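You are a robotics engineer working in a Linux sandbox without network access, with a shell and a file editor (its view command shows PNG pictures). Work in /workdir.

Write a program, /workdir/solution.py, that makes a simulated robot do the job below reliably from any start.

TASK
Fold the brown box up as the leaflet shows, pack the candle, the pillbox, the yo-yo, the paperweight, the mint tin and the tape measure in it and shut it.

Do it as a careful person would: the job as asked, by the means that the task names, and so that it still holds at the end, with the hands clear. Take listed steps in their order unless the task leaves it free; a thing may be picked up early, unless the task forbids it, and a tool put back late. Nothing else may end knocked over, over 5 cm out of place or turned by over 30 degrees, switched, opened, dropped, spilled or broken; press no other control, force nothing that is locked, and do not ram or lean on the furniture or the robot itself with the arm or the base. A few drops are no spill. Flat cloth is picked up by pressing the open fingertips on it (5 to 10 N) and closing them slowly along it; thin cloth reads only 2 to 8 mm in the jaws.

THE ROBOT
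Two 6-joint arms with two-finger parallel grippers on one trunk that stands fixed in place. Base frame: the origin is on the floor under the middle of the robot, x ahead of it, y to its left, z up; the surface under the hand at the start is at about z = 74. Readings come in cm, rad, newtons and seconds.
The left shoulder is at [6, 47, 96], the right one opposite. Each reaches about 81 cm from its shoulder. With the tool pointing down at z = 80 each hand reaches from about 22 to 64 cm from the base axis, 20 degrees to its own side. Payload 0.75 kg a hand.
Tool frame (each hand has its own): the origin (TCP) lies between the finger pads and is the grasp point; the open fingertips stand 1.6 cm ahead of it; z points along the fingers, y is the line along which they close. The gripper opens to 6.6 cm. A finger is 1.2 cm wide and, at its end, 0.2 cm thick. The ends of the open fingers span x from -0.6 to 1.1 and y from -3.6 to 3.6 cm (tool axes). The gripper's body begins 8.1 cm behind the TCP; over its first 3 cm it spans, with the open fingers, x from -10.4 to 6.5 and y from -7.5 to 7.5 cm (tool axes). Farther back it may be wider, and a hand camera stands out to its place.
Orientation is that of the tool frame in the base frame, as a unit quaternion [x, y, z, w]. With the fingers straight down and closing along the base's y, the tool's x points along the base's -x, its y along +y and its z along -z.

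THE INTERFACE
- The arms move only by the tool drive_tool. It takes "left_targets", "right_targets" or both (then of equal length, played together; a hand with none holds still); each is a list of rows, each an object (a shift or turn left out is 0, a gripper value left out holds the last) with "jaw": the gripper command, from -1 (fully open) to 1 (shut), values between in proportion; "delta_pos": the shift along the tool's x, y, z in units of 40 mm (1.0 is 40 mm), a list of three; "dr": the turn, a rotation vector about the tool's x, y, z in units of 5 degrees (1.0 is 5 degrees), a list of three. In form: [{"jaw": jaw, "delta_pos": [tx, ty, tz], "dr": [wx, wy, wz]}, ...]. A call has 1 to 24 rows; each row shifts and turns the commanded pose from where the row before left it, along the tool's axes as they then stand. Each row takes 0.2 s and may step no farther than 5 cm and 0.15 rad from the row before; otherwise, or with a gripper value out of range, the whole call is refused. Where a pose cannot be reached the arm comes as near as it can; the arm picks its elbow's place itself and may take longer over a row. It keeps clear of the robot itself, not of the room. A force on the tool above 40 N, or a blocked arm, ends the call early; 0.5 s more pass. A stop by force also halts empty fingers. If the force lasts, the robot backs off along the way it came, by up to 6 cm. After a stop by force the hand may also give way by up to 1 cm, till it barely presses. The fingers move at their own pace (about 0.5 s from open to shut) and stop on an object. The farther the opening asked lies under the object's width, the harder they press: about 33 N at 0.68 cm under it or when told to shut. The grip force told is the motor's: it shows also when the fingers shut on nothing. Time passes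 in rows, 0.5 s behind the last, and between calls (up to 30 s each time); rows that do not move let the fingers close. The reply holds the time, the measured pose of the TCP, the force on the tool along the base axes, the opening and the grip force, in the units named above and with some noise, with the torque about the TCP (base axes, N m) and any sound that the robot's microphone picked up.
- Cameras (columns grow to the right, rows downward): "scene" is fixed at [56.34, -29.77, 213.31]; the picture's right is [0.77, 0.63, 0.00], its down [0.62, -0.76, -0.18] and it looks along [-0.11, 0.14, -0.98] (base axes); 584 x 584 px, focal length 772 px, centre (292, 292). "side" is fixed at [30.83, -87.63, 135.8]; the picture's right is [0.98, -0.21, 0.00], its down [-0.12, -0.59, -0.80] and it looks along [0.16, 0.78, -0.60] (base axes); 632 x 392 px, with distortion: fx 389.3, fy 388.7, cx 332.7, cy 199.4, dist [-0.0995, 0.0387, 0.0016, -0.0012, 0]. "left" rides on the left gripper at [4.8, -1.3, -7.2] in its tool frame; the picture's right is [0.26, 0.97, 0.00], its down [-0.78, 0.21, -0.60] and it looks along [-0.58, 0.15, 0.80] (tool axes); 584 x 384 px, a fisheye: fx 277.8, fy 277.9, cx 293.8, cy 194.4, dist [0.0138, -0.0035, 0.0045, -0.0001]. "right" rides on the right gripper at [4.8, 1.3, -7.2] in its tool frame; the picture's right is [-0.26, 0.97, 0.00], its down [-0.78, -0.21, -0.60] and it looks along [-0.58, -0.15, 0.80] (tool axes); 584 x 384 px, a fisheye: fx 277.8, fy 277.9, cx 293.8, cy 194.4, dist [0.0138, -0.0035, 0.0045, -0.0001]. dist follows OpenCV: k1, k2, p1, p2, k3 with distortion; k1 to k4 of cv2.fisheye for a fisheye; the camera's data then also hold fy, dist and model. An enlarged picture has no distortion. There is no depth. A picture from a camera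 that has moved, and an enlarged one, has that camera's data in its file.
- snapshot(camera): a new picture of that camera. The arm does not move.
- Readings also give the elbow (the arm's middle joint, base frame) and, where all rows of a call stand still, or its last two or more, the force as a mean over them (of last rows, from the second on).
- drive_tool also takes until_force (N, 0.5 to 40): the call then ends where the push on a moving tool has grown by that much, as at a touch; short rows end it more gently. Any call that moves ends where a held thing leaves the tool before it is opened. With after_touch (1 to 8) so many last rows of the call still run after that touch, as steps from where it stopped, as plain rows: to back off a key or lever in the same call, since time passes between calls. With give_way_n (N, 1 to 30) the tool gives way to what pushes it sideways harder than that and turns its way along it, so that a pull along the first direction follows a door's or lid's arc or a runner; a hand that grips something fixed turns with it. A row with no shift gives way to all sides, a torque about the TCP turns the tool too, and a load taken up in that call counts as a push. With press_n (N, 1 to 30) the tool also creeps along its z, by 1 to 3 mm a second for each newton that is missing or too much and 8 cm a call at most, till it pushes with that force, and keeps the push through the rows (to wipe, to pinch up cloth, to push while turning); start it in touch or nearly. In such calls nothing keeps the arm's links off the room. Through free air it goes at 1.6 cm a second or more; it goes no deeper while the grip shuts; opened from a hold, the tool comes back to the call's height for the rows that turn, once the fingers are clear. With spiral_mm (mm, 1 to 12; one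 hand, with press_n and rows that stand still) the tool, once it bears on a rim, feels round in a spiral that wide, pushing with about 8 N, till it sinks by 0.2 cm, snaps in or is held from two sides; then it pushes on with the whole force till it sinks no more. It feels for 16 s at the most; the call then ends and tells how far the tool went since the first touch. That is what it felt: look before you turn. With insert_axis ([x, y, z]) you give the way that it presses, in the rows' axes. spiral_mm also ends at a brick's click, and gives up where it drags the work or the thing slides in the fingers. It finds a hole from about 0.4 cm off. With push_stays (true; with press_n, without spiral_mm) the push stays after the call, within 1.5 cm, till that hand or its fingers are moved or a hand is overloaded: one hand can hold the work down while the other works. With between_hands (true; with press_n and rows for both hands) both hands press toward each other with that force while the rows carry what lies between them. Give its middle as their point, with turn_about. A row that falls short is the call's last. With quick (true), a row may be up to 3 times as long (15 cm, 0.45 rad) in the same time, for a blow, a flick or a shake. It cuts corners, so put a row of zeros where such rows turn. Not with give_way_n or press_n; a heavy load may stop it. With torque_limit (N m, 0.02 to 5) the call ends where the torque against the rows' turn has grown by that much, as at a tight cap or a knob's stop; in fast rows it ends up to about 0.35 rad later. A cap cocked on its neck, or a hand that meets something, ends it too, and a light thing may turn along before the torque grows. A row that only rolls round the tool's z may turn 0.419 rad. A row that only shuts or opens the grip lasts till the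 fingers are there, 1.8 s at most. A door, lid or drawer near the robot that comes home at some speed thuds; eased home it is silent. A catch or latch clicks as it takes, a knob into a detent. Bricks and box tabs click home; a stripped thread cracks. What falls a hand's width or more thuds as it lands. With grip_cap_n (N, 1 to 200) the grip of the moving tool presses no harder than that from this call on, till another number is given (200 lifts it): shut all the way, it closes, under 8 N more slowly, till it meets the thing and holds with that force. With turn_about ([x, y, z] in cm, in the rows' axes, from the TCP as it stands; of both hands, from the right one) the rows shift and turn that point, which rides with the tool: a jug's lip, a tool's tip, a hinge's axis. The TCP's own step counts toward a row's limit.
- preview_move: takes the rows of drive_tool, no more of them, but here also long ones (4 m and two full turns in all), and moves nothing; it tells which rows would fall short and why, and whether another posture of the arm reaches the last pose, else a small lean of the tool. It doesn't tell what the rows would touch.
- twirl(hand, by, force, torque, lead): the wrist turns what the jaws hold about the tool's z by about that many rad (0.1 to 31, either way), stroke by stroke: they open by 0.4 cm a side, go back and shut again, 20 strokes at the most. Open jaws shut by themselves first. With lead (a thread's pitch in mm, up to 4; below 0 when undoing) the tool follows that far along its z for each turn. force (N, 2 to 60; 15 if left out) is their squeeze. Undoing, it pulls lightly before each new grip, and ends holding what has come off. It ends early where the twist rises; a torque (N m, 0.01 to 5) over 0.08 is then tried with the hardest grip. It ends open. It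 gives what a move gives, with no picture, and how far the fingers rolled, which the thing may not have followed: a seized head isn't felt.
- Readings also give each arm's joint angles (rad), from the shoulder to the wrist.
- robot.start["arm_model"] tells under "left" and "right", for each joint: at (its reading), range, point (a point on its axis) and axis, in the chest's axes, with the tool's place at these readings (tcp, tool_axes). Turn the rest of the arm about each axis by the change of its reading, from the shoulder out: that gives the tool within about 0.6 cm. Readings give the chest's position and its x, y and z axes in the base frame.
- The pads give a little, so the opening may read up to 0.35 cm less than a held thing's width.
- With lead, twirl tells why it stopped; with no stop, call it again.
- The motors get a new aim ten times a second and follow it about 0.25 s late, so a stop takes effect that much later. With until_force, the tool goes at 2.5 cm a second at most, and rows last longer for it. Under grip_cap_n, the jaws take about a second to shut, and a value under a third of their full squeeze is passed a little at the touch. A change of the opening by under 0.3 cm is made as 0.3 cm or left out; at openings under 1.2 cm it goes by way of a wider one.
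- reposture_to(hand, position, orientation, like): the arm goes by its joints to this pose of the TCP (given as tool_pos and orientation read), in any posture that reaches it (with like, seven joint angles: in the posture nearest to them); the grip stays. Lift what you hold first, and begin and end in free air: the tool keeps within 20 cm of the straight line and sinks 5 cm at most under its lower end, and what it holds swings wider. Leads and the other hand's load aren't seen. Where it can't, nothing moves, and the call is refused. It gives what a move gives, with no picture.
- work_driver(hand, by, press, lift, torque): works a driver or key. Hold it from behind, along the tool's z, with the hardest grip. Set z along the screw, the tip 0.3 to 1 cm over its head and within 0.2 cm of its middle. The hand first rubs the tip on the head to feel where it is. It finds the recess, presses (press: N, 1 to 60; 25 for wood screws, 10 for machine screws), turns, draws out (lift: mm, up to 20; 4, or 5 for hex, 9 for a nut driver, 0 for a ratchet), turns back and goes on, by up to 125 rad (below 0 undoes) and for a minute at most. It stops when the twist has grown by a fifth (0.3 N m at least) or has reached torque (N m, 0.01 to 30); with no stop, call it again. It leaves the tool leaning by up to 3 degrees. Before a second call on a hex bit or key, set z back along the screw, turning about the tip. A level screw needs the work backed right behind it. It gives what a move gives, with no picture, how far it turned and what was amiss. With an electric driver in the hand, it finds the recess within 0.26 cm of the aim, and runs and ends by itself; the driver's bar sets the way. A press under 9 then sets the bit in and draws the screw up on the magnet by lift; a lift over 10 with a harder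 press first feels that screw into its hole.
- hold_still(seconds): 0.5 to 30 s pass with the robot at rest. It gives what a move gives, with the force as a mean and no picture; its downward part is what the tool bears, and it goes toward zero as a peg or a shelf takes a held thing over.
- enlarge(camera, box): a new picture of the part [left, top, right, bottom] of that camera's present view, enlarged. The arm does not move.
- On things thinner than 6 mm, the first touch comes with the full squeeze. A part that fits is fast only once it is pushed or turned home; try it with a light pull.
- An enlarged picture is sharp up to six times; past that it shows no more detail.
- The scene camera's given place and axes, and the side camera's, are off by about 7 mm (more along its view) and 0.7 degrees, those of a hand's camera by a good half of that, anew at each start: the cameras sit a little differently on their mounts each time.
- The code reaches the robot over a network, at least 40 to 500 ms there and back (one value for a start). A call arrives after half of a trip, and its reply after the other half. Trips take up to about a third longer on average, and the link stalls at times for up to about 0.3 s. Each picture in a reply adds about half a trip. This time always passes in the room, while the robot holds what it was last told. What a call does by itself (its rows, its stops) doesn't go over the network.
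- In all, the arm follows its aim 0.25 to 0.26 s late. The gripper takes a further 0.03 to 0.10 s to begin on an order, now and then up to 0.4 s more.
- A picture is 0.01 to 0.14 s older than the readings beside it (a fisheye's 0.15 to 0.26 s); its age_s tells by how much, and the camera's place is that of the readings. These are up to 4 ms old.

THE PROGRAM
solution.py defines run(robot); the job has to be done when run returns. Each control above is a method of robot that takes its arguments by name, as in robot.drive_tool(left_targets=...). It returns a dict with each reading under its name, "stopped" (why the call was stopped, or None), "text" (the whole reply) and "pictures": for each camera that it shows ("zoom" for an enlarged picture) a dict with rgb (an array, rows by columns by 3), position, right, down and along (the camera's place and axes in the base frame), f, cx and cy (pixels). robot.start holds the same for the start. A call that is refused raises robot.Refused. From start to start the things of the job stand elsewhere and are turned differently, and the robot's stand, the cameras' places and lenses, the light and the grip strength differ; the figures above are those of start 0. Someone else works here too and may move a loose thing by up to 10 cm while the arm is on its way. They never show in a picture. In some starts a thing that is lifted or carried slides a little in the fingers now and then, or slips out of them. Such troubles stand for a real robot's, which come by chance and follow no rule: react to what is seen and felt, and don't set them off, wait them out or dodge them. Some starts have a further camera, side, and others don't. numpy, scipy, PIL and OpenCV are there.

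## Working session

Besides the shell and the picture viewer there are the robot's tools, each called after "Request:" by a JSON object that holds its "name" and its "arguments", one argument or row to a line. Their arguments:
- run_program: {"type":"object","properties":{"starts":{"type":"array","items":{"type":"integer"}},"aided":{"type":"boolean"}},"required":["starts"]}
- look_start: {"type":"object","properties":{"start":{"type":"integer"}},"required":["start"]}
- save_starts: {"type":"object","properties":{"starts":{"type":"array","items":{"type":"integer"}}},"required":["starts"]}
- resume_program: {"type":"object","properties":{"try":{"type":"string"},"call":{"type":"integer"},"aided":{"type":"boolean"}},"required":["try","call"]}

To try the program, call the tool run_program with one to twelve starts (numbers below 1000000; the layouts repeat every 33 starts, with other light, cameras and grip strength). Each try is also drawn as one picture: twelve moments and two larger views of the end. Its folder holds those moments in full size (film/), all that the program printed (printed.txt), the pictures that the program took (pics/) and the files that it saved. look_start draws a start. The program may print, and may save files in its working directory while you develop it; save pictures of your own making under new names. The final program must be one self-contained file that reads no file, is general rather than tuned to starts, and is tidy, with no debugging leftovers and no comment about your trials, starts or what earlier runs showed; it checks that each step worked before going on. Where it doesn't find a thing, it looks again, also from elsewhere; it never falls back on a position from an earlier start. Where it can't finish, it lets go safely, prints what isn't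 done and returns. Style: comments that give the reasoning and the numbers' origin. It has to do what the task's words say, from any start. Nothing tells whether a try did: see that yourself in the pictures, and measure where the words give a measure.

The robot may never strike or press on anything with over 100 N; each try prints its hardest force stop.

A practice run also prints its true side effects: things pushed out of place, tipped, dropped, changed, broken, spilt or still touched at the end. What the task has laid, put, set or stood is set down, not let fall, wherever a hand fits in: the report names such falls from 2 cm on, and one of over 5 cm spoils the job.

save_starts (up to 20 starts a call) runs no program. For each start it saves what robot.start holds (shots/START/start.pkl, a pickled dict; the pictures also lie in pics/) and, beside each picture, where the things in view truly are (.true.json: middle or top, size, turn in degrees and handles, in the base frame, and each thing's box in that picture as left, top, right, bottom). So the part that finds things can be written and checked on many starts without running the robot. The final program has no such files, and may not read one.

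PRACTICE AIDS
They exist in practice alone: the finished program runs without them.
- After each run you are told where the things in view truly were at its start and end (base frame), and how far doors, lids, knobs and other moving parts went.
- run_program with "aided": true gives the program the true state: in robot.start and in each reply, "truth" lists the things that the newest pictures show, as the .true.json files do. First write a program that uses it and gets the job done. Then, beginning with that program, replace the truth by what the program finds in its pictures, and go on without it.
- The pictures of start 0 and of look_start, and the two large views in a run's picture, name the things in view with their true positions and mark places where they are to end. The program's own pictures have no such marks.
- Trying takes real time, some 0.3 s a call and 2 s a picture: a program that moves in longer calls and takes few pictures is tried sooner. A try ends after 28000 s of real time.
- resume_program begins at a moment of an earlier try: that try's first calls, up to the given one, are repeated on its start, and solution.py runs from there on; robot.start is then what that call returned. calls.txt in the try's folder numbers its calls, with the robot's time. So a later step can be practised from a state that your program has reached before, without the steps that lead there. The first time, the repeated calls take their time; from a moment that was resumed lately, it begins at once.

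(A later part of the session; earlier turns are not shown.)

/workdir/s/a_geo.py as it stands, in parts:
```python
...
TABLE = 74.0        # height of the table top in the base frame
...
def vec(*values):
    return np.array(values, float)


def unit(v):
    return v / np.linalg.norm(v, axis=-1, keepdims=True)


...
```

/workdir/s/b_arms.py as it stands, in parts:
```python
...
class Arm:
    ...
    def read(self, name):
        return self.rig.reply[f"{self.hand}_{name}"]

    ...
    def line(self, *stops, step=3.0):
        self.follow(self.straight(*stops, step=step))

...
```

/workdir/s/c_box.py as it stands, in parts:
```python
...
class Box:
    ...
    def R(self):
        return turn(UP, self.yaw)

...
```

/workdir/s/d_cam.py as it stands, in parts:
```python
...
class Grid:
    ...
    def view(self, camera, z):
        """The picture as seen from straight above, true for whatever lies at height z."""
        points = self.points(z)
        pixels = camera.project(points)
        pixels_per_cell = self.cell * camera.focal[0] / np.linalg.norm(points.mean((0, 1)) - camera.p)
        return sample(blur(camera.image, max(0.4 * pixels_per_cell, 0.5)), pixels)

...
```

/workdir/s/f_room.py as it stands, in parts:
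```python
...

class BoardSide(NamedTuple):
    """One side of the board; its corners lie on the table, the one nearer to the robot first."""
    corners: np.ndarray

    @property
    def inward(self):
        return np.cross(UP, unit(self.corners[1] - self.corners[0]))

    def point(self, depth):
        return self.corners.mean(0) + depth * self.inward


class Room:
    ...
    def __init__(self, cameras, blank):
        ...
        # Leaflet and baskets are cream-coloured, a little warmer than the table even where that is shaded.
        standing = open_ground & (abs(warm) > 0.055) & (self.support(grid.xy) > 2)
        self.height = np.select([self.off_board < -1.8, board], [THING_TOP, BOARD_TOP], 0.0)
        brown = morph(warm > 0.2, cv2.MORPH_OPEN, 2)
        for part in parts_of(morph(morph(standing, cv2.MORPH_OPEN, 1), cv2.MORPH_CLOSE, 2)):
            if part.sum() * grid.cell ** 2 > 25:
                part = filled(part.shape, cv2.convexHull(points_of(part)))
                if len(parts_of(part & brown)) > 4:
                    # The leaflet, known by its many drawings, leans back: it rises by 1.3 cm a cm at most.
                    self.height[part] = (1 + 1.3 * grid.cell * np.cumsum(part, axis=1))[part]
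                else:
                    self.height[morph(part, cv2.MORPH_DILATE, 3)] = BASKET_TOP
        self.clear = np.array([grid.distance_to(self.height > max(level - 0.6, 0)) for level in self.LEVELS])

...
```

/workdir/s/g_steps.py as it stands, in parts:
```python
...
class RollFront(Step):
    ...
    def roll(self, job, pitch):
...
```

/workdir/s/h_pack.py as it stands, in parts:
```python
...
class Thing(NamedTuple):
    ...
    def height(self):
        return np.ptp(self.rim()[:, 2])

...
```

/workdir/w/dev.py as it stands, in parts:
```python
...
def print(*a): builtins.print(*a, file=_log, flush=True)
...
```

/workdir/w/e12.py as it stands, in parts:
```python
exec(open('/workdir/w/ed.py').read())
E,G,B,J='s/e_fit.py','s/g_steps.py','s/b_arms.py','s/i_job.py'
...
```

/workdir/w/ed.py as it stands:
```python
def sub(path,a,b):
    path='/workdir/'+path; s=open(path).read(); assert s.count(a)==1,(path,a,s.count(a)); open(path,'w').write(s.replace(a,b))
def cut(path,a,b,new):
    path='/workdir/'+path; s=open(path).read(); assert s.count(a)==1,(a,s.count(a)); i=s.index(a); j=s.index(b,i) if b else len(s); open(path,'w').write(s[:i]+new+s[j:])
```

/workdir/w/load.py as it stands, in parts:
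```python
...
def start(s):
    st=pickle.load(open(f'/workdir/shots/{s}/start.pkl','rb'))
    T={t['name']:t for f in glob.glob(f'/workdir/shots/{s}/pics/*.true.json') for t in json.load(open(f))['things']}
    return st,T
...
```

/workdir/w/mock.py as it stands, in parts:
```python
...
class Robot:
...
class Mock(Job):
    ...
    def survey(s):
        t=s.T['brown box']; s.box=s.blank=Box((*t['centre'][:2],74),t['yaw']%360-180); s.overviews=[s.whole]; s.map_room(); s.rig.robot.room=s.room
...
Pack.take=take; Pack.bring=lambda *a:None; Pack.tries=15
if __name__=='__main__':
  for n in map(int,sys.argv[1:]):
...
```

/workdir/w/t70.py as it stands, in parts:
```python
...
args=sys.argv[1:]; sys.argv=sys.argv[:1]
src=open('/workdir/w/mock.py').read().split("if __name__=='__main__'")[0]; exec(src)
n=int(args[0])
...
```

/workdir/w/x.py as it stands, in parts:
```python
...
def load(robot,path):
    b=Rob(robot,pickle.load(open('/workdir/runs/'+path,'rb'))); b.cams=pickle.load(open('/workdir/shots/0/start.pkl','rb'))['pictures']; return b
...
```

```bash
cd /workdir; python3 - <<'E'
import cv2, numpy as np, glob, pickle
fs=sorted(glob.glob('runs/132_start267/film/*.png'))[:6]
ims=[cv2.imread(f) for f in fs]; print([i.shape for i in ims])
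h=min(i.shape[0] for i in ims)
ims=[cv2.resize(i,None,fx=420/i.shape[0],fy=420/i.shape[0]) for i in ims]
cv2.imwrite('w/o.png',np.vstack([np.hstack(ims[:3]),np.hstack(ims[3:6])]))
E
ls shots/3 shots/3/pics; python3 -c "
import json
d=json.load(open('/workdir/shots/3/pics/000_scene.true.json'))
print([x for x in (d if isinstance(d,list) else d.values()) if 'leaf' in str(x)])"; ls runs/132_start267/pics | grep png | head -90 | tr '\n' ' '
```

```text
[(400, 640, 3), (400, 640, 3), (400, 640, 3), (400, 640, 3), (400, 640, 3), (400, 640, 3)]
shots/3:
pics
start.pkl

shots/3/pics:
000_left.json
000_left.png
000_left.true.json
000_right.json
000_right.png
000_right.true.json
000_scene.json
000_scene.png
000_scene.true.json
000_side.json
000_side.png
000_side.true.json
[]
000_left.png 000_right.png 000_scene.png 000_side.png 005_scene.png 006_zoom.png 011_right.png 012_zoom.png 016_right.png 017_zoom.png 020_right.png 021_zoom.png 025_right.png 026_zoom.png 029_right.png 030_zoom.png 034_right.png 035_zoom.png 039_zoom.png 040_right.png 041_scene.png 067_zoom.png 068_right.png 069_scene.png 073_zoom.png 087_zoom.png 088_right.png 089_zoom.png 094_right.png 095_zoom.png 098_right.png 099_zoom.png 1003_right.png 1012_zoom.png 1023_zoom.png 1024_right.png 1025_zoom.png 1028_left.png 103_right.png 1046_zoom.png 1047_right.png 1048_zoom.png 104_zoom.png 1052_right.png 1060_zoom.png 1071_zoom.png 1072_right.png 1073_zoom.png 1076_left.png 107_right.png 108_zoom.png 1093_zoom.png 1094_right.png 1095_zoom.png 1099_right.png 1107_zoom.png 1117_zoom.png 1118_right.png 1119_zoom.png 1124_right.png 112_right.png 1133_zoom.png 113_zoom.png 1143_zoom.png 1144_right.png 1145_zoom.png 1146_zoom.png 1147_right.png 1150_zoom.png 1157_zoom.png 1158_right.png 115_right.png 1161_zoom.png 116_zoom.png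 1196_zoom.png 1197_right.png 1198_scene.png 1200_scene.png 1203_zoom.png 1208_zoom.png 1209_right.png 120_right.png 1210_scene.png 1212_scene.png 121_zoom.png 1232_zoom.png 1233_right.png 1234_scene.png 1236_scene.png 126_left.png 
```

View /workdir/w/o.png

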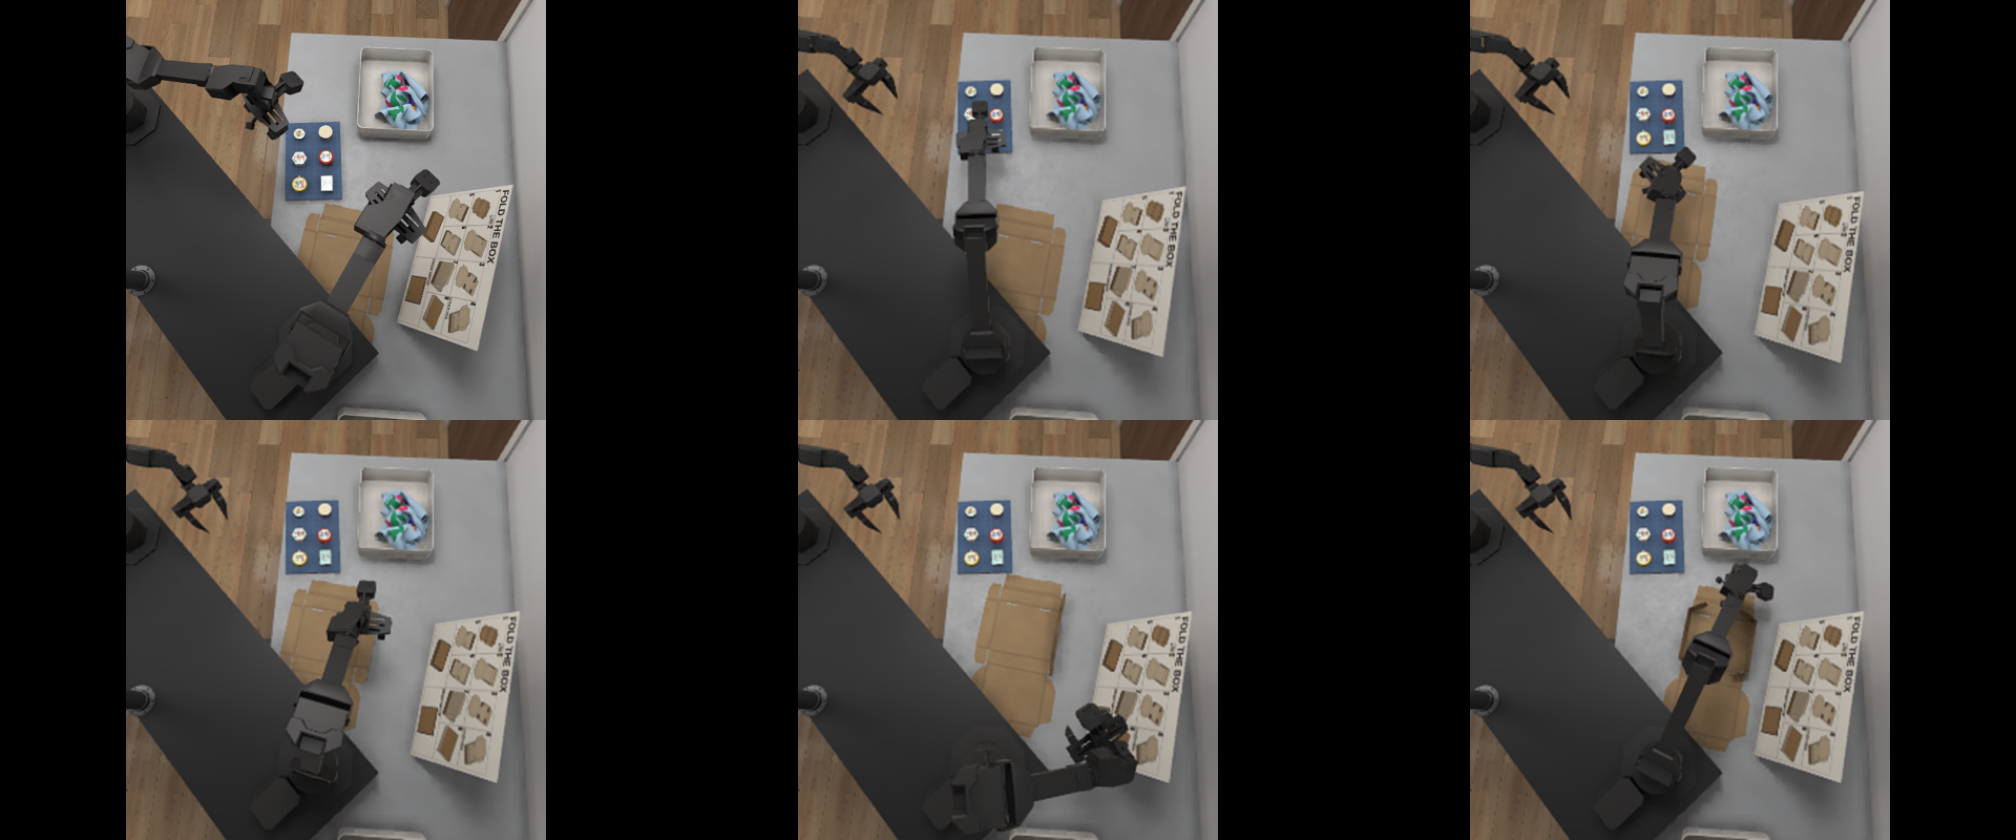

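```bash
cd /workdir; python3 - <<'E'
import cv2, numpy as np
fs=['000','005','041','069','1198']
ims=[cv2.imread(f'runs/132_start267/pics/{f}_scene.png')[200:560,300:584] for f in fs]
for i in ims:
    cv2.line(i,(0,245),(284,245),(0,0,255),1); cv2.line(i,(78,0),(78,360),(0,0,255),1)
cv2.imwrite('w/o.png',cv2.resize(np.hstack(ims),None,fx=1.3,fy=1.3))
E
sed -n 1,75p runs/132_start267/trace.txt | grep -E " r [0-9]+ " | cut -c1-110 | head -60; grep -n "def view_poses" -A16 s/*.py; head -40 runs/132_start267/calls.txt | cut -c1-150
```

```text
1 4 r 16 Q [ 31.6 -11.6  18. ] e [-0.15 -0.11 -0.16] F [-0. -1.  4.] p0 w6.6/6.59 f0.1 way [-1  1  1  1 -1 -1]
6 17 r 20 Q [ 0.71  0.8  17.26] e [-0.09 -0.04 -0.08] F [10.  3.  0.] p0 w6.6/6.59 f0.0 way [ 1 -1  1 -1 -1  1
7 19 r 6 Q [-5. -0. 17.] e [ 0.01 -0.1   0.02] F [8. 5. 1.] p0 w6.6/6.59 f0.1 way [ 1 -1  1 -1 -1  1] t [0. 0.
8 20 r 1  [-5. -0. 17.] e [-0.03  0.05 -0.17] F [-5. -4. -2.] p0 w6.6/6.59 f0.2 way [ 1  1 -1 -1 -1  1] t [ 0.
11 22 r 5 Q [ 3.  5. 10.] e [-0.02 -0.06 -0.1 ] F [0. 0. 6.] p0 w6.6/6.59 f0.0 way [ 1  1  1 -1 -1  1] t [0. 0
12 23 r 1  [ 3.  5. 10.] e [ 0.01  0.03 -0.05] F [-2. -3. -2.] p0 w6.6/6.59 f0.1 way [ 1  0 -1  1  1 -1] t [0.
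15 26 r 9 Q [ 1. -3. 10.] e [-0.06  0.1  -0.01] F [-5. -6. -0.] p0 w6.6/6.59 f0.0 way [ 1  1 -1  1  1 -1] t [0
16 26 r 1  [ 1. -3. 10.] e [-0.05  0.04  0.01] F [ 6.  5. -4.] p0 w6.6/6.59 f0.0 way [ 0 -1  1  0  0 -1] t [-0
19 30 r 9 Q [ 5.  7. 11.] e [ 0.01  0.01 -0.2 ] F [ 9.  1. -3.] p0 w6.6/6.59 f0.0 way [-1 -1  1  1 -1 -1] t [0
20 30 r 1  [ 5.  7. 11.] e [-0.1  -0.2  -0.09] F [ 0.  1. -9.] p0 w6.6/6.59 f0.1 way [-1 -1  0 -1  1  1] t [-0
23 33 r 6 Q [-5.  7.  9.] e [ 0.06 -0.09 -0.25] F [-7. -3.  1.] p0 w6.6/6.59 f0.1 way [ 1  1 -1 -1  1  1] t [0
24 34 r 1  [-5.  7.  9.] e [ 0.07 -0.03  0.02] F [ 0.  1. -8.] p0 w6.6/6.59 f0.2 way [ 1 -1 -1 -1  1  1] t [0.
27 36 r 7 Q [ 7. -5.  9.] e [ 0.07 -0.05 -0.15] F [ 6.  4. -6.] p0 w6.6/6.59 f0.1 way [ 1 -1  1 -1  1 -1] t [0
28 37 r 1  [ 7. -5.  9.] e [-0.03 -0.03 -0.05] F [ 1. -2. -8.] p0 w6.6/6.59 f0.1 way [ 1 -1 -1  1  1 -1] t [-0
31 42 r 20 Q [ 19.86 -15.67  14.74] e [-0.11 -0.06 -0.11] F [-7.  4. -1.] p0 w6.6/6.59 f0.1 way [-1  1 -1  1  
32 44 r 7 Q [ 23.57 -19.95  18.  ] e [-0.04 -0.09 -0.09] F [-4.  8. -0.] p0 w6.6/6.59 f0.0 way [-1  1 -1  1  1
36 50 r 20 Q [-6.5  14.01  9.57] e [-0.08  0.14 -0.04] F [-4. -3.  2.] p0 w5.0/4.99 f0.1 way [ 1  1 -1 -1 -1  
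37 51 r 5 Q [-12.78  14.17   7.  ] e [ 0.06 -0.07 -0.17] F [ 0. -0.  4.] p0 w5.0/4.99 f0.0 way [ 1  1  1 -1 -1
38 52 r 2  [-12.78  14.17   2.  ] e [ 0.   -0.01 -0.12] F [0. 1. 4.] p0 w5.0/4.99 f0.1 way [ 1  1  1 -1 -1  1]
39 53 r 2  [-13.01  15.14   1.52] e [ 0.02 -0.   -0.06] F [-6. -7.  3.] p0 w5.0/4.99 f0.0 way [ 1  1 -1 -1  1 
40 54 r 2  [-13.23  16.12   1.03] e [ 0.   -0.04 -0.08] F [-6. -8.  2.] p0 w5.0/4.99 f0.0 way [ 0  1 -1 -1  1 
41 55 r 2  [-13.45  17.09   0.55] e [ 0.   -0.06  0.04] F [-7. -8.  2.] p0 w5.0/4.99 f0.1 way [ 0  1 -1 -1  1 
42 57 r 3  [-13.84  18.87   0.55] e [ 0.18 -0.42  0.03] F [ -9. -11.  10.] p0 w5.0/4.99 f0.1 way [-1  1 -1 -1 
43 58 r 3  [-14.23  20.65   0.55] e [ 0.2  -0.55  0.02] F [-14. -14.  10.] p0 w5.0/4.99 f0.0 way [-1  1 -1 -1 
44 59 r 3  [-14.63  22.43   0.55] e [ 0.15 -0.4  -0.01] F [-14. -14.   8.] p0 w5.0/4.99 f0.1 way [-1  1 -1 -1 
45 60 r 3  [-15.02  24.2    0.55] e [ 0.19 -0.47  0.01] F [-13. -15.   8.] p0 w5.0/4.99 f0.3 way [-1  1 -1 -1 
46 61 r 3  [-15.41  25.98   0.55] e [ 0.15 -0.35 -0.  ] F [-13. -15.   8.] p0 w5.0/4.99 f0.0 way [-1  1 -1 -1 
47 63 r 3  [-15.81  27.76   0.55] e [ 0.16 -0.43 -0.01] F [-14. -15.   8.] p0 w5.0/4.99 f0.1 way [-1  1 -1 -1 
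48 64 r 3  [-16.2   29.54   0.55] e [ 0.12 -0.38  0.  ] F [-14. -15.   8.] p0 w5.0/4.99 f0.1 way [-1  1 -1 -1 
49 65 r 3  [-16.59  31.32   0.55] e [ 0.12 -0.35 -0.01] F [-13. -16.   5.] p0 w5.0/4.99 f0.1 way [-1  1 -1 -1 
50 66 r 3  [-16.98  33.1    0.55] e [ 0.14 -0.33 -0.03] F [-16. -18.   6.] p0 w5.0/4.99 f0.0 way [-1  1 -1 -1 
51 68 r 3  [-17.38  34.87   0.55] e [ 0.12 -0.4  -0.03] F [-18. -20.   5.] p0 w5.0/4.99 f0.1 way [-1  1 -1 -1 
52 69 r 3  [-17.15  33.9    4.55] e [ 0.12 -0.01 -0.14] F [ 2.  4. -7.] p0 w5.0/4.99 f0.0 way [-1 -1 -1 -1  1 
53 73 r 20 Q [20.93 15.83 13.49] e [ 0.09 -0.08 -0.18] F [17.  1. -4.] p0 w6.6/6.59 f0.0 way [-1 -1  1  1  1 -
54 78 r 20 Q [ 24.34 -18.79  17.83] e [-0.06 -0.15  0.11] F [ 7. -8. -3.] p0 w6.6/6.59 f0.0 way [-1 -1  1  1  
55 79 r 2 Q [ 23.56 -19.95  18.  ] e [-0.14 -0.07  0.14] F [ 7. -9. -4.] p0 w6.6/6.59 f0.1 way [-1 -1  1  1  1
59 84 r 20 Q [3.17 1.46 9.51] e [-0.03  0.08  0.03] F [ 8.  3. -2.] p0 w2.4/2.43 f0.0 way [ 1 -1  1 -1 -1  1] 
60 86 r 5 Q [0.  2.  7.3] e [-0.04  0.02 -0.15] F [ 0. -1.  5.] p0 w2.4/2.43 f0.0 way [ 1  1  1 -1 -1  1] t [0
62 88 r 5  [0.  2.  0.3] e [ 0.06 -0.23 -0.09] F [-1. -1.  7.] p0 w2.4/2.43 f0.1 way [ 1  1  1 -1 -1  1] t [0.
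63 89 r 2  [0.  2.  0.3] e [ 0.07 -0.2  -0.11] F [ 2.  1. 11.] p5 w2.4/2.37 f0.1 way [ 1  1  1 -1 -1  1] t [0.
64 90 r 2  [0.  2.  0.3] e [ 0.07 -0.19 -0.13] F [ 2. -0. 17.] p12 w2.4/2.37 f0.1 way [ 1  1  1 -1 -1  1] t [0
65 94 r 18  [0.  2.  0.3] e [ 1.02 -0.09 -0.02] F [ -7. -12.  17.] p12 w2.4/2.3 f0.0 way [ 1  1 -1 -1  1  1] t
66 95 r 1  [0.  2.  0.3] e [ 0.65  0.17 -0.01] F [ -4. -12.  15.] p12 w2.4/2.4 f0.1 way [ 1  1 -1 -1  1  1] t 
67 96 r 1  [0.  2.  0.3] e [0.62 0.19 0.  ] F [10. -0. 17.] p12 w2.4/2.4 f0.0 way [ 1  1  1 -1 -1  1] t [-0.7 
68 96 r 1  [0.  2.  0.3] e [0.61 0.18 0.  ] F [10.  0. 17.] p12 w2.4/2.4 f0.0 way [ 1  1  1 -1 -1  1] t [-0.7 
69 98 r 2  [0.  2.  0.3] e [-0.41  0.03  0.01] F [ 2. -1.  7.] p0 w2.4/2.4 f0.1 way [ 1  1  1 -1 -1  1] t [-0.
70 98 r 2  [0.  2.  0.3] e [-0.41  0.03  0.01] F [ 1. -1.  6.] p0 w2.4/2.4 f0.0 way [ 1  1  1 -1 -1  1] t [-0.
71 103 r 20 Q [ 20.26 -13.47  16.04] e [-0.5   0.01 -0.07] F [10.  0. -3.] p0 w6.6/6.59 f0.1 way [-1 -1  1  1 
72 105 r 5 Q [ 21.98 -17.37  18.  ] e [-0.45 -0.08 -0.1 ] F [ 8. -4. -4.] p0 w6.6/6.59 f0.2 way [-1 -1  1  1  
76 110 r 20 Q [-5.  0. 17.] e [-0.19 -0.13 -0.1 ] F [-6. -7.  0.] p0 w6.6/6.59 f0.0 way [ 1  1 -1 -1 -1  1] t 
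77 111 r 1 Q [-5. -0. 17.] e [-0.17 -0.07 -0.11] F [-6. -8.  1.] p0 w6.6/6.59 f0.1 way [ 1  1 -1 -1 -1  1] t [
78 112 r 1  [-5. -0. 17.] e [-0.1   0.01  0.01] F [-5. -5. -3.] p0 w6.6/6.59 f0.1 way [-1  0 -1 -1  1 -1] t [-
81 114 r 5 Q [ 3.  5. 10.] e [ 0.09 -0.14 -0.24] F [1. 2. 4.] p0 w6.6/6.59 f0.1 way [-1  1  1 -1 -1  1] t [0. 
82 115 r 1  [ 3.  5. 10.] e [ 0.06  0.04 -0.02] F [-5. -8.  0.] p0 w6.6/6.59 f0.1 way [ 0  0 -1  1  1 -1] t [0
85 118 r 8 Q [ 1. -3. 10.] e [-0.03  0.03 -0.14] F [-6. -8.  1.] p0 w6.6/6.59 f0.1 way [-1  1 -1  1  1 -1] t [
86 118 r 1  [ 1. -3. 10.] e [ 0.04 -0.08 -0.06] F [ 2.  2. -6.] p0 w6.6/6.59 f0.0 way [-1 -1  0  1  1 -1] t [-
89 121 r 9 Q [ 5.  7. 11.] e [ 0.1  -0.12 -0.28] F [10.  8. -4.] p0 w6.6/6.59 f0.2 way [-1 -1  1  1 -1 -1] t [
90 122 r 1  [ 5.  7. 11.] e [-0.01  0.01 -0.03] F [ 1.  1. -7.] p0 w6.6/6.59 f0.0 way [ 1 -1 -1 -1  1  1] t [0
93 124 r 6 Q [-5.  7.  9.] e [ 0.   -0.05 -0.31] F [-8. -7.  1.] p0 w6.6/6.59 f0.1 way [ 1  1 -1  1  1  1] t [
94 125 r 1  [-5.  7.  9.] e [-0.02 -0.11 -0.15] F [ 1.  2. -8.] p0 w6.6/6.59 f0.1 way [ 1 -1 -1 -1  1  1] t [0
s/i_job.py:14:def view_poses(hand):
s/i_job.py-15-    return [hand_at(vec(x, y, z), -UP, Y, WIDE).turned(spin(np.radians([b, -a, 0])) @ turn(UP, heading), vec(x, y, z))
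s/i_job.py-16-            for x, y, z, heading, a, b in VIEWS[hand]]
s/i_job.py-17-
s/i_job.py-18-
s/i_job.py-19-def parking_places(hand, target):
s/i_job.py-20-    """Poses close to the shoulder and high over the table, from which the hand's camera looks at the target."""
s/i_job.py-21-    places = [shoulder(hand) + turn(UP, SIDE[hand] * heading) @ vec(out, 0, -4)
s/i_job.py-22-              for heading in range(-45, 76, 15) for out in (27, 33)]
s/i_job.py-23-    toward = [unit((target - tips) * (1, 1, 0)) for tips in places]
s/i_job.py-24-    return [hand_at(tips, way * sin(32) - UP * cos(32), np.cross(UP, way), WIDE) for tips, way in zip(places, toward)]
s/i_job.py-25-
s/i_job.py-26-
s/i_job.py-27-class Job:
s/i_job.py-28-    def __init__(self, robot):
s/i_job.py-29-        self.rig = Rig(robot)
s/i_job.py-30-        self.right, self.left = self.rig.arms
1 4.2 s drive_tool
2 8.8 s drive_tool
3 11.7 s drive_tool
4 11.7 s snapshot
5 12.2 s enlarge
6 17.1 s drive_tool
7 18.9 s drive_tool
8 19.7 s drive_tool
9 19.8 s snapshot
10 19.9 s enlarge
11 21.9 s drive_tool
12 22.7 s drive_tool
13 22.8 s snapshot
14 22.9 s enlarge
15 25.7 s drive_tool
16 26.5 s drive_tool
17 26.5 s snapshot
18 26.7 s enlarge
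19 29.5 s drive_tool
20 30.3 s drive_tool
21 30.4 s snapshot
22 30.5 s enlarge
23 32.6 s drive_tool
24 33.5 s drive_tool
25 33.5 s snapshot
26 33.7 s enlarge
27 36.1 s drive_tool
28 36.9 s drive_tool
29 37.0 s snapshot
30 37.1 s enlarge
31 42.1 s drive_tool
32 44.1 s drive_tool
33 44.2 s enlarge
34 44.4 s snapshot
35 44.9 s snapshot
36 49.7 s drive_tool
37 51.3 s drive_tool
38 52.3 s drive_tool
39 53.3 s drive_tool
40 54.3 s drive_tool
```

View /workdir/w/o.png

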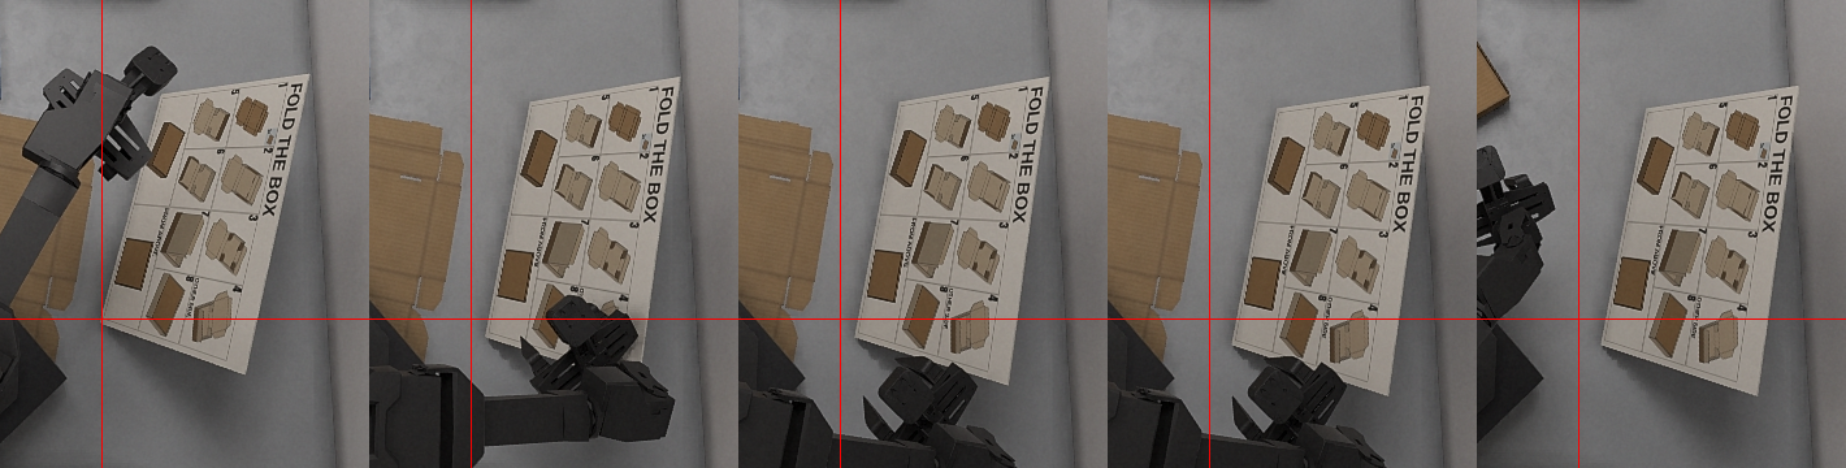

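```bash
cd /workdir; cut -d'|' -f2 w/mock_after.txt | paste <(cut -d' ' -f1 w/mock_after.txt) - | cut -c1-200; python3 w/t70.py 3 17 | cut -c1-700; python3 -c "
import json
d=json.load(open('/workdir/shots/3/pics/000_scene.true.json'))
print([(x['name'],x.get('centre'),x.get('size')) for x in d if 'brown box ' not in x['name']])"; nproc
```

```text
0	 BAD  
1	 BAD  
2	 BAD  
4	 BAD  
5	 BAD  
6	 BAD  
7	 BAD  
8	 BAD  
9	 BAD carry:-1.5/4.8 
10	 BAD  
11	 BAD  
12	 BAD  
13	 BAD  
14	 BAD  
15	 BAD  
16	 BAD  
17	 BAD  
18	 BAD  
19	 BAD  
20	 BAD  
21	 BAD  
22	 BAD carry:-1.5/8.6 
23	 BAD  
24	 BAD carry:-1.5/9.0 
25	 BAD  
26	 BAD  
27	 BAD  
28	 BAD  
29	 BAD  
30	 BAD  
31	 BAD Foldtns:-1.5/9.0 
32	 BAD  
17.0 t1242 n520 cal6 cal>(33,-18,-53) cal8 Foldtns>(41,-24,-52) Foldtwt>(35,-20,-12) RollFriis>(35,-11,32) BackEatbe>(37,-12,16) mR25 cL25(52,0) cR25 pL25(52,0) pR20 yL25(52,0) yR25 pL25(52,0) pR20 tR25 Shutstl>(37,-11,-8) | BAD  | GAP RollFriis:-0.2 RaiseBtbw:-0.9
2Traceback (most recent call last):
  File "<string>", line 4, in <module>
    print([(x['name'],x.get('centre'),x.get('size')) for x in d if 'brown box ' not in x['name']])
                                                                                       ~^^^^^^^^
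TypeError: string indices must be integers, not 'str'
```

```bash
cd /workdir; cat w/load.py; cat > w/t80.py <<'E'
import sys
args=sys.argv[1:]; sys.argv=sys.argv[:1]
src=open('/workdir/w/mock.py').read().split("if __name__=='__main__'")[0]; exec(src)
tiles=[]
for n in map(int,args):
    st,T=start(n); r=Robot(st); j=Mock(r); j.T=T; j.survey(); R=j.room
    v=R.grid.view(j.whole,TABLE); v=np.clip(v/np.percentile(v,98),0,1)*255
    v=np.ascontiguousarray(v[...,::-1].astype(np.uint8))
    for lv,col in ((8.5,(0,255,0)),(14,(0,255,255)),(20,(0,0,255))):
        cs,_=cv2.findContours((R.height>lv).astype(np.uint8),cv2.RETR_LIST,cv2.CHAIN_APPROX_NONE); cv2.drawContours(v,cs,-1,col,1)
    v=np.ascontiguousarray(v.transpose(1,0,2)[::-1,::-1]); cv2.putText(v,str(n),(5,20),0,.7,(255,255,255),2); tiles.append(v)
while len(tiles)%5: tiles.append(tiles[0]*0)
cv2.imwrite('/workdir/w/o.png',np.vstack([np.hstack(tiles[i:i+5]) for i in range(0,len(tiles),5)]))
E
python3 w/t80.py $(seq 0 32)
```

```text
import pickle,json,glob,sys,time,os
for f in sorted(glob.glob('/workdir/s/*.py')): exec(compile(open(f).read(),f,'exec'))
sys.path.insert(0,'/workdir/w'); from mont import mont
np.set_printoptions(precision=2,suppress=True,linewidth=200)
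def bodies_of(r): return np.concatenate([body_of(h,vec(*r[h+'_joint angles'])[[0,1,3,4,5,6]],r[h+'_width']) for h in('right','left')])
def start(s):
    st=pickle.load(open(f'/workdir/shots/{s}/start.pkl','rb'))
    T={t['name']:t for f in glob.glob(f'/workdir/shots/{s}/pics/*.true.json') for t in json.load(open(f))['things']}
    return st,T
def draw(cam,box,scale=1):
    im=cv2.resize(np.ascontiguousarray(cam.image[...,::-1]).astype(np.uint8),None,fx=scale,fy=scale); L=Lines(cam,box)
    for u,p,s in zip(L.pixels,L.polarity,L.support(1)):
        cv2.circle(im,tuple(int(k) for k in((u+.5)*scale-.5)*16),10,((0,255,0) if p else(255,255,0)) if s>.45 else ((0,0,255) if p else(255,0,255)),-1,shift=4)
    return im
def rec(f):
    d=pickle.load(open(f,'rb')); k=d['cam']; d['c']=Camera(k['raw'],k['bodies']).placed(k['p'],k['R']); d['b']=Box(*d['box']); k=d.get('slant'); d['s']=k and Camera(k['raw'],k['bodies']).placed(k['p'],k['R']); return d
```

View /workdir/w/o.png

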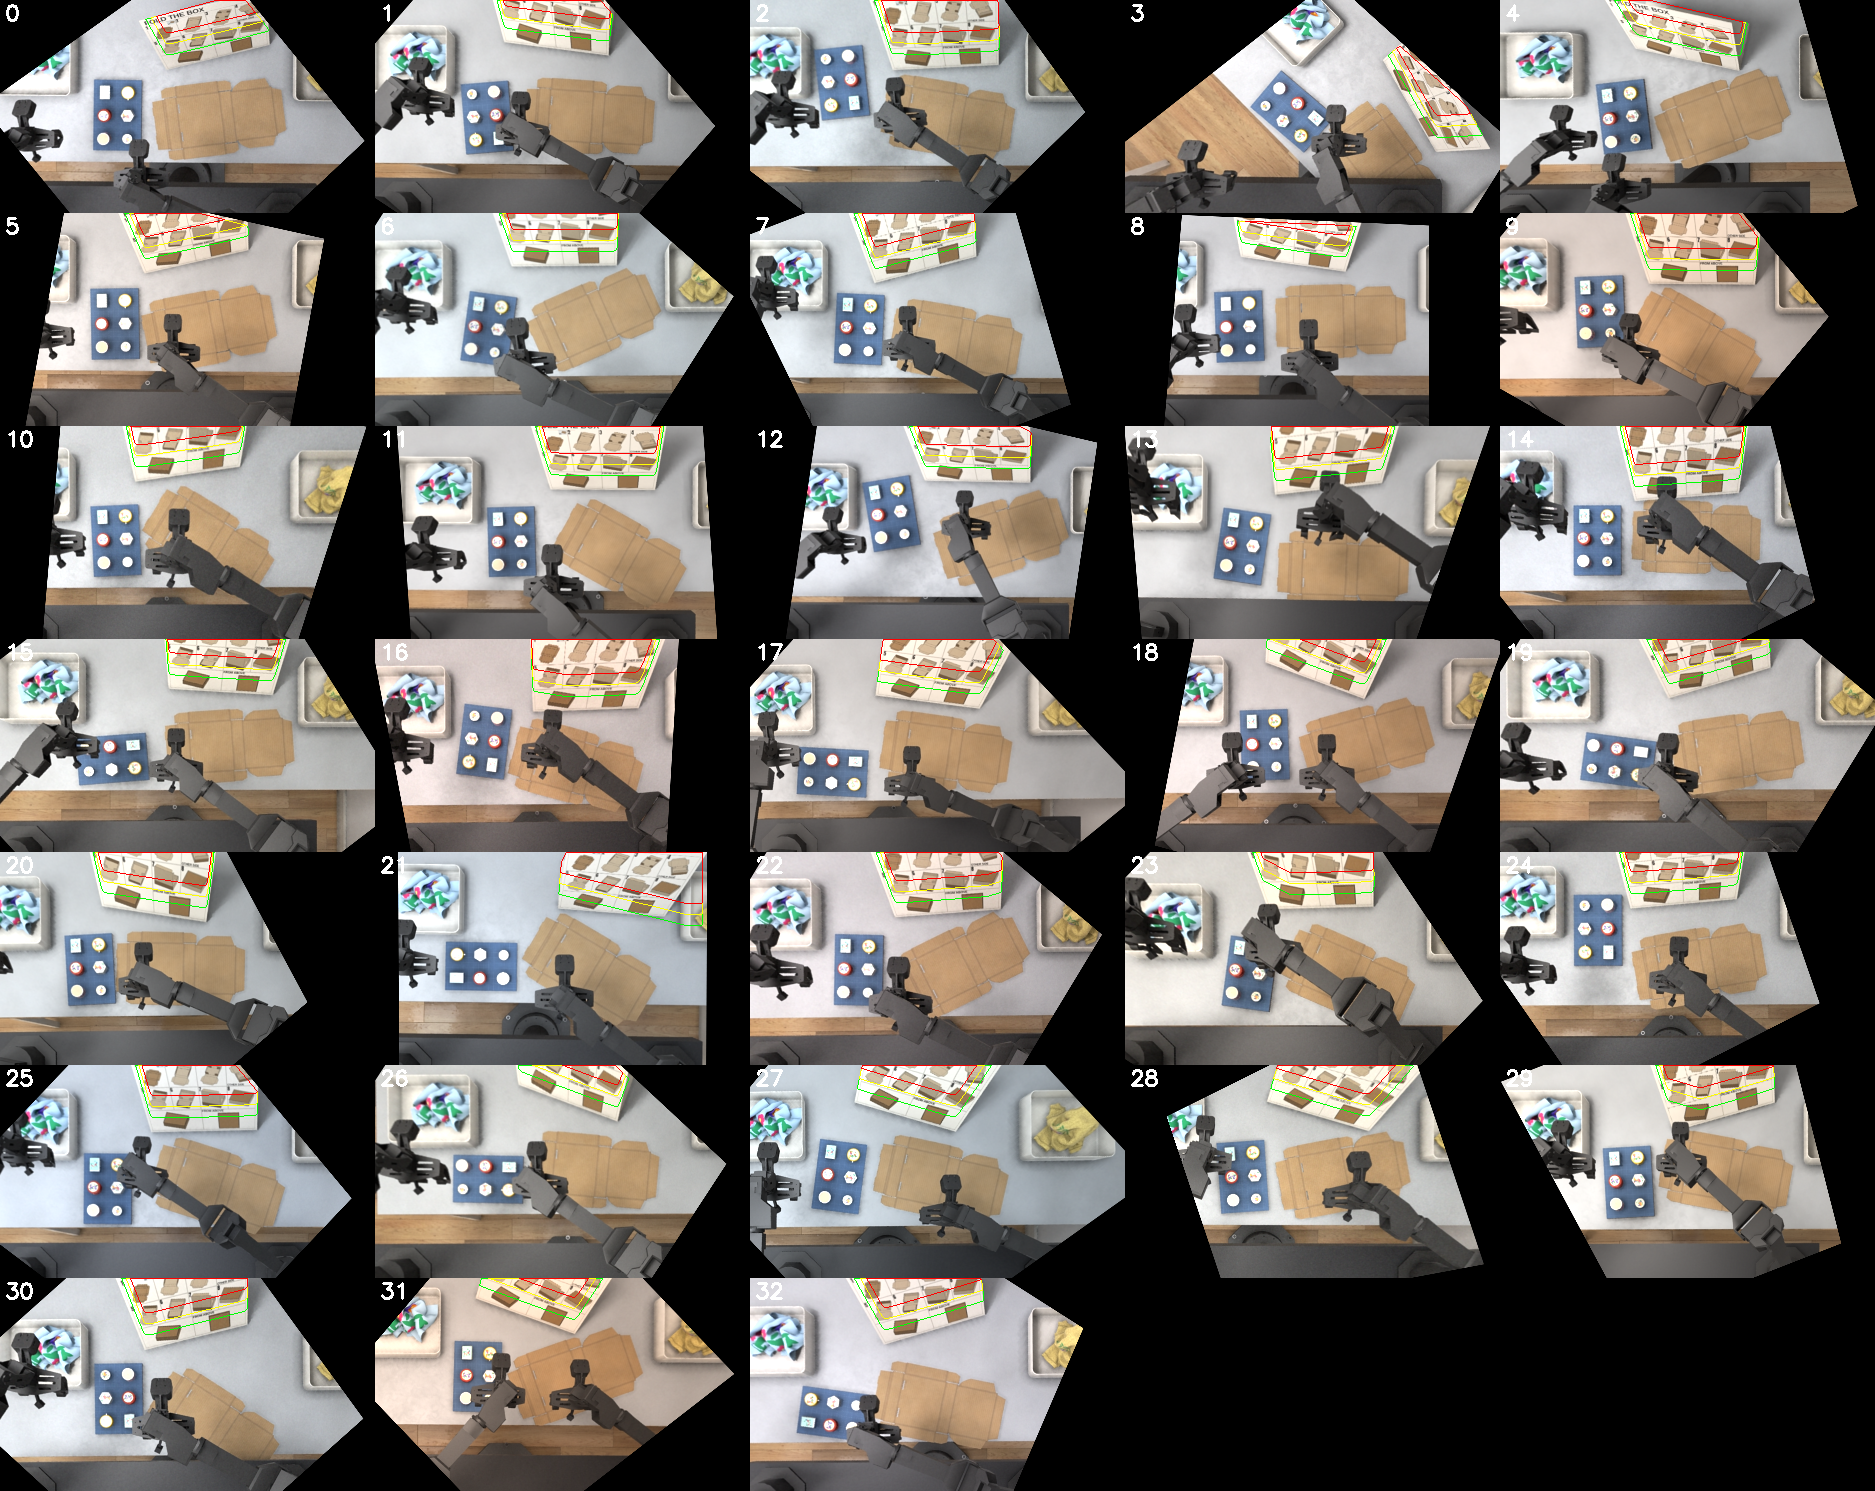

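```bash
cd /workdir; cat > w/t81.py <<'E'
exec(open('/workdir/w/load.py').read())
import json
p='/workdir/runs/132_start267/pics/000_scene'
d=json.load(open(p+'.json')); print(d)
P=vec(*d['position']); R=np.array([d['right'],d['down'],d['along']]).T
def ray(u,v): return R@vec((u-d['cx'])/d['f'],(v-d['cy'])/d['f'],1)
def at(u,v,z): r=ray(u,v); return P+r*(z-P[2])/r[2]
c=lambda x,y:(x/1.3+300,y/1.3+200)
bl,br,tl,tr=c(158,96),c(103,322),c(310,74),c(246,374)
A,B=at(*bl,74),at(*br,74); L=np.linalg.norm(A-B); print(A,B,L)
for z in range(90,115,3):
    C,D=at(*tl,z),at(*tr,z); print(z,C,D,round(np.linalg.norm(C-D),1),round(np.linalg.norm(A-C),1),round(np.linalg.norm(B-D),1))
print(at(*tl,74),at(*tr,74))
E
python3 w/t81.py; sed -n 1,60p s/d_cam.py
```

```text
{'position': [20.15, -43.0, 188.17], 'right': [0.7579, -0.6523, 0.0], 'down': [-0.6339, -0.7365, -0.2363], 'along': [0.1542, 0.1791, -0.9717], 'f': 496.5, 'cx': 292.0, 'cy': 292.0, 'age_s': 0.122}
[ 64.62 -38.75  74.  ] [ 29.82 -61.17  74.  ] 41.39700946658916
90 [ 79.28 -52.53  90.  ] [ 39.09 -77.14  90.  ] 47.1 25.7 24.4
93 [ 77.47 -52.23  93.  ] [ 38.51 -76.1   93.  ] 45.7 26.6 25.7
96 [ 75.66 -51.94  96.  ] [ 37.93 -75.05  96.  ] 44.2 27.9 27.2
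99 [ 73.86 -51.65  99.  ] [ 37.35 -74.01  99.  ] 42.8 29.6 29.1
102 [ 72.05 -51.36 102.  ] [ 36.77 -72.97 102.  ] 41.4 31.6 31.2
105 [ 70.24 -51.07 105.  ] [ 36.19 -71.92 105.  ] 39.9 33.8 33.4
108 [ 68.44 -50.78 108.  ] [ 35.62 -70.88 108.  ] 38.5 36.3 35.8
111 [ 66.63 -50.49 111.  ] [ 35.04 -69.84 111.  ] 37.0 38.9 38.4
114 [ 64.82 -50.2  114.  ] [ 34.46 -68.79 114.  ] 35.6 41.6 41.0
[ 88.92 -54.08  74.  ] [ 42.18 -82.7   74.  ]


# ------------------------------------------------------------------------------------------------- cameras

class Camera:
    """A picture with the lens and the pose of the camera that took it."""

    def __init__(self, picture, bodies, room=None):
        self.image, self.bodies, self.room = np.asarray(picture["rgb"], np.float32), bodies, room
        smooth = blur(self.image, 0.8)
        self.features = np.dstack([warmth(smooth), lightness(smooth)])
        self.p = vec(*picture["position"])
        u, _, v = np.linalg.svd(np.c_[picture["right"], picture["down"], picture["along"]])
        self.R = u @ v
        self.focal = vec(picture["f"], picture.get("fy", picture["f"]))
        self.centre = vec(picture["cx"], picture["cy"]) - 0.5       # pixel centres lie at whole numbers
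        self.fisheye = picture.get("model") == "fisheye"
        self.dist = vec(*picture.get("dist", [0] * 5))
        self.size = vec(*self.image.shape[1::-1])

    def placed(self, p, R):
        other = copy.copy(self)
        other.p, other.R = p, R
        return other

    def misses(self, points):
        """Which points lie outside the picture or behind the robot."""
        return ~self.shows(self.project(points)) | hidden_by(self.bodies, self.p, points)

    def on_table(self, pixels):
        """Which pixels look at the table; against the wooden floor beyond its edge, card does not show."""
        rays = self.rays(pixels)
        return self.room is None or self.room.support(self.p + rays * (TABLE - self.p[2]) / rays[..., 2:]) > 0

    def widening(self, angle):
        return 1 + np.polyval(self.dist[3::-1], angle ** 2) * angle ** 2

    def project(self, points):
        v = (points - self.p) @ self.R
        if self.fisheye:
            off_axis = np.hypot(v[..., :1], v[..., 1:2]) + 1e-9
            angle = np.arctan2(off_axis, v[..., 2:])
            return v[..., :2] / off_axis * angle * self.widening(angle) * self.focal + self.centre
        return v[..., :2] / np.maximum(v[..., 2:], 1e-3) * self.focal + self.centre

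    def rays(self, pixels):
        v = (pixels - self.centre) / self.focal
        if not self.fisheye:
            return unit(np.concatenate([v, np.ones_like(v[..., :1])], -1)) @ self.R.T
        angle = radius = np.linalg.norm(v, axis=-1, keepdims=True) + 1e-9
        for _ in range(4):
            angle = radius / self.widening(angle)
        return np.concatenate([v / radius * np.sin(angle), np.cos(angle)], -1) @ self.R.T

    def shows(self, pixels, border=3):
        return ((pixels > border) & (pixels < self.size - 1 - border)).all(-1)

    def frame_round(self, points, spare=12):
        """The square part of the picture that holds these points."""
        pixels = self.project(points)
```

```bash
cd /workdir; cat > w/e90.py <<'E'
exec(open('/workdir/w/ed.py').read())
sub('s/f_room.py','''                    # The leaflet, known by its many drawings, leans back: it rises by 1.3 cm a cm at most.
                    self.height[part] = (1 + 1.3 * grid.cell * np.cumsum(part, axis=1))[part]
''','''                    # The leaflet, known by its many drawings, leans back from its near edge: 28 cm high, 14 cm deep.
                    self.height[part] = 1 + 2 * behind_near_edge(grid.xy[part])
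''')
sub('s/f_room.py','''class BoardSide(NamedTuple):''','''def behind_near_edge(places):
    """How far each of the places lies behind the longest of their outline's edges that face the robot."""
    corners = cv2.convexHull(places.astype(np.float32))
    corners = cv2.approxPolyDP(corners, 1.5, True)[:, 0]
    inward = (np.roll(corners, -1, 0) - corners) @ [[0, 1], [-1, 0]]
    edge = np.argmax((inward * unit(corners)).sum(1))
    return np.maximum((places - corners[edge]) @ unit(inward[edge]), 0)


class BoardSide(NamedTuple):''')
E
python3 w/e90.py; python3 w/t80.py $(seq 0 32); python3 w/t70.py 3 17 | cut -c1-900
```

```text
17.0 t1242 n521 cal6 cal>(33,-18,-53) cal8 Foldtns>(41,-24,-52) Foldtwt>(35,-20,-12) RollFriis>(35,-11,32) BackEatbe>(37,-12,16) mR25 cL25(52,0) cR25 pL25(52,0) pR20 yL25(52,0) yR25 pL25(52,0) pR20 tR25 Shutstl>(37,-11,-12) | BAD  | GAP RollFriis:-0.2 RaiseBtbw:-0.7
```

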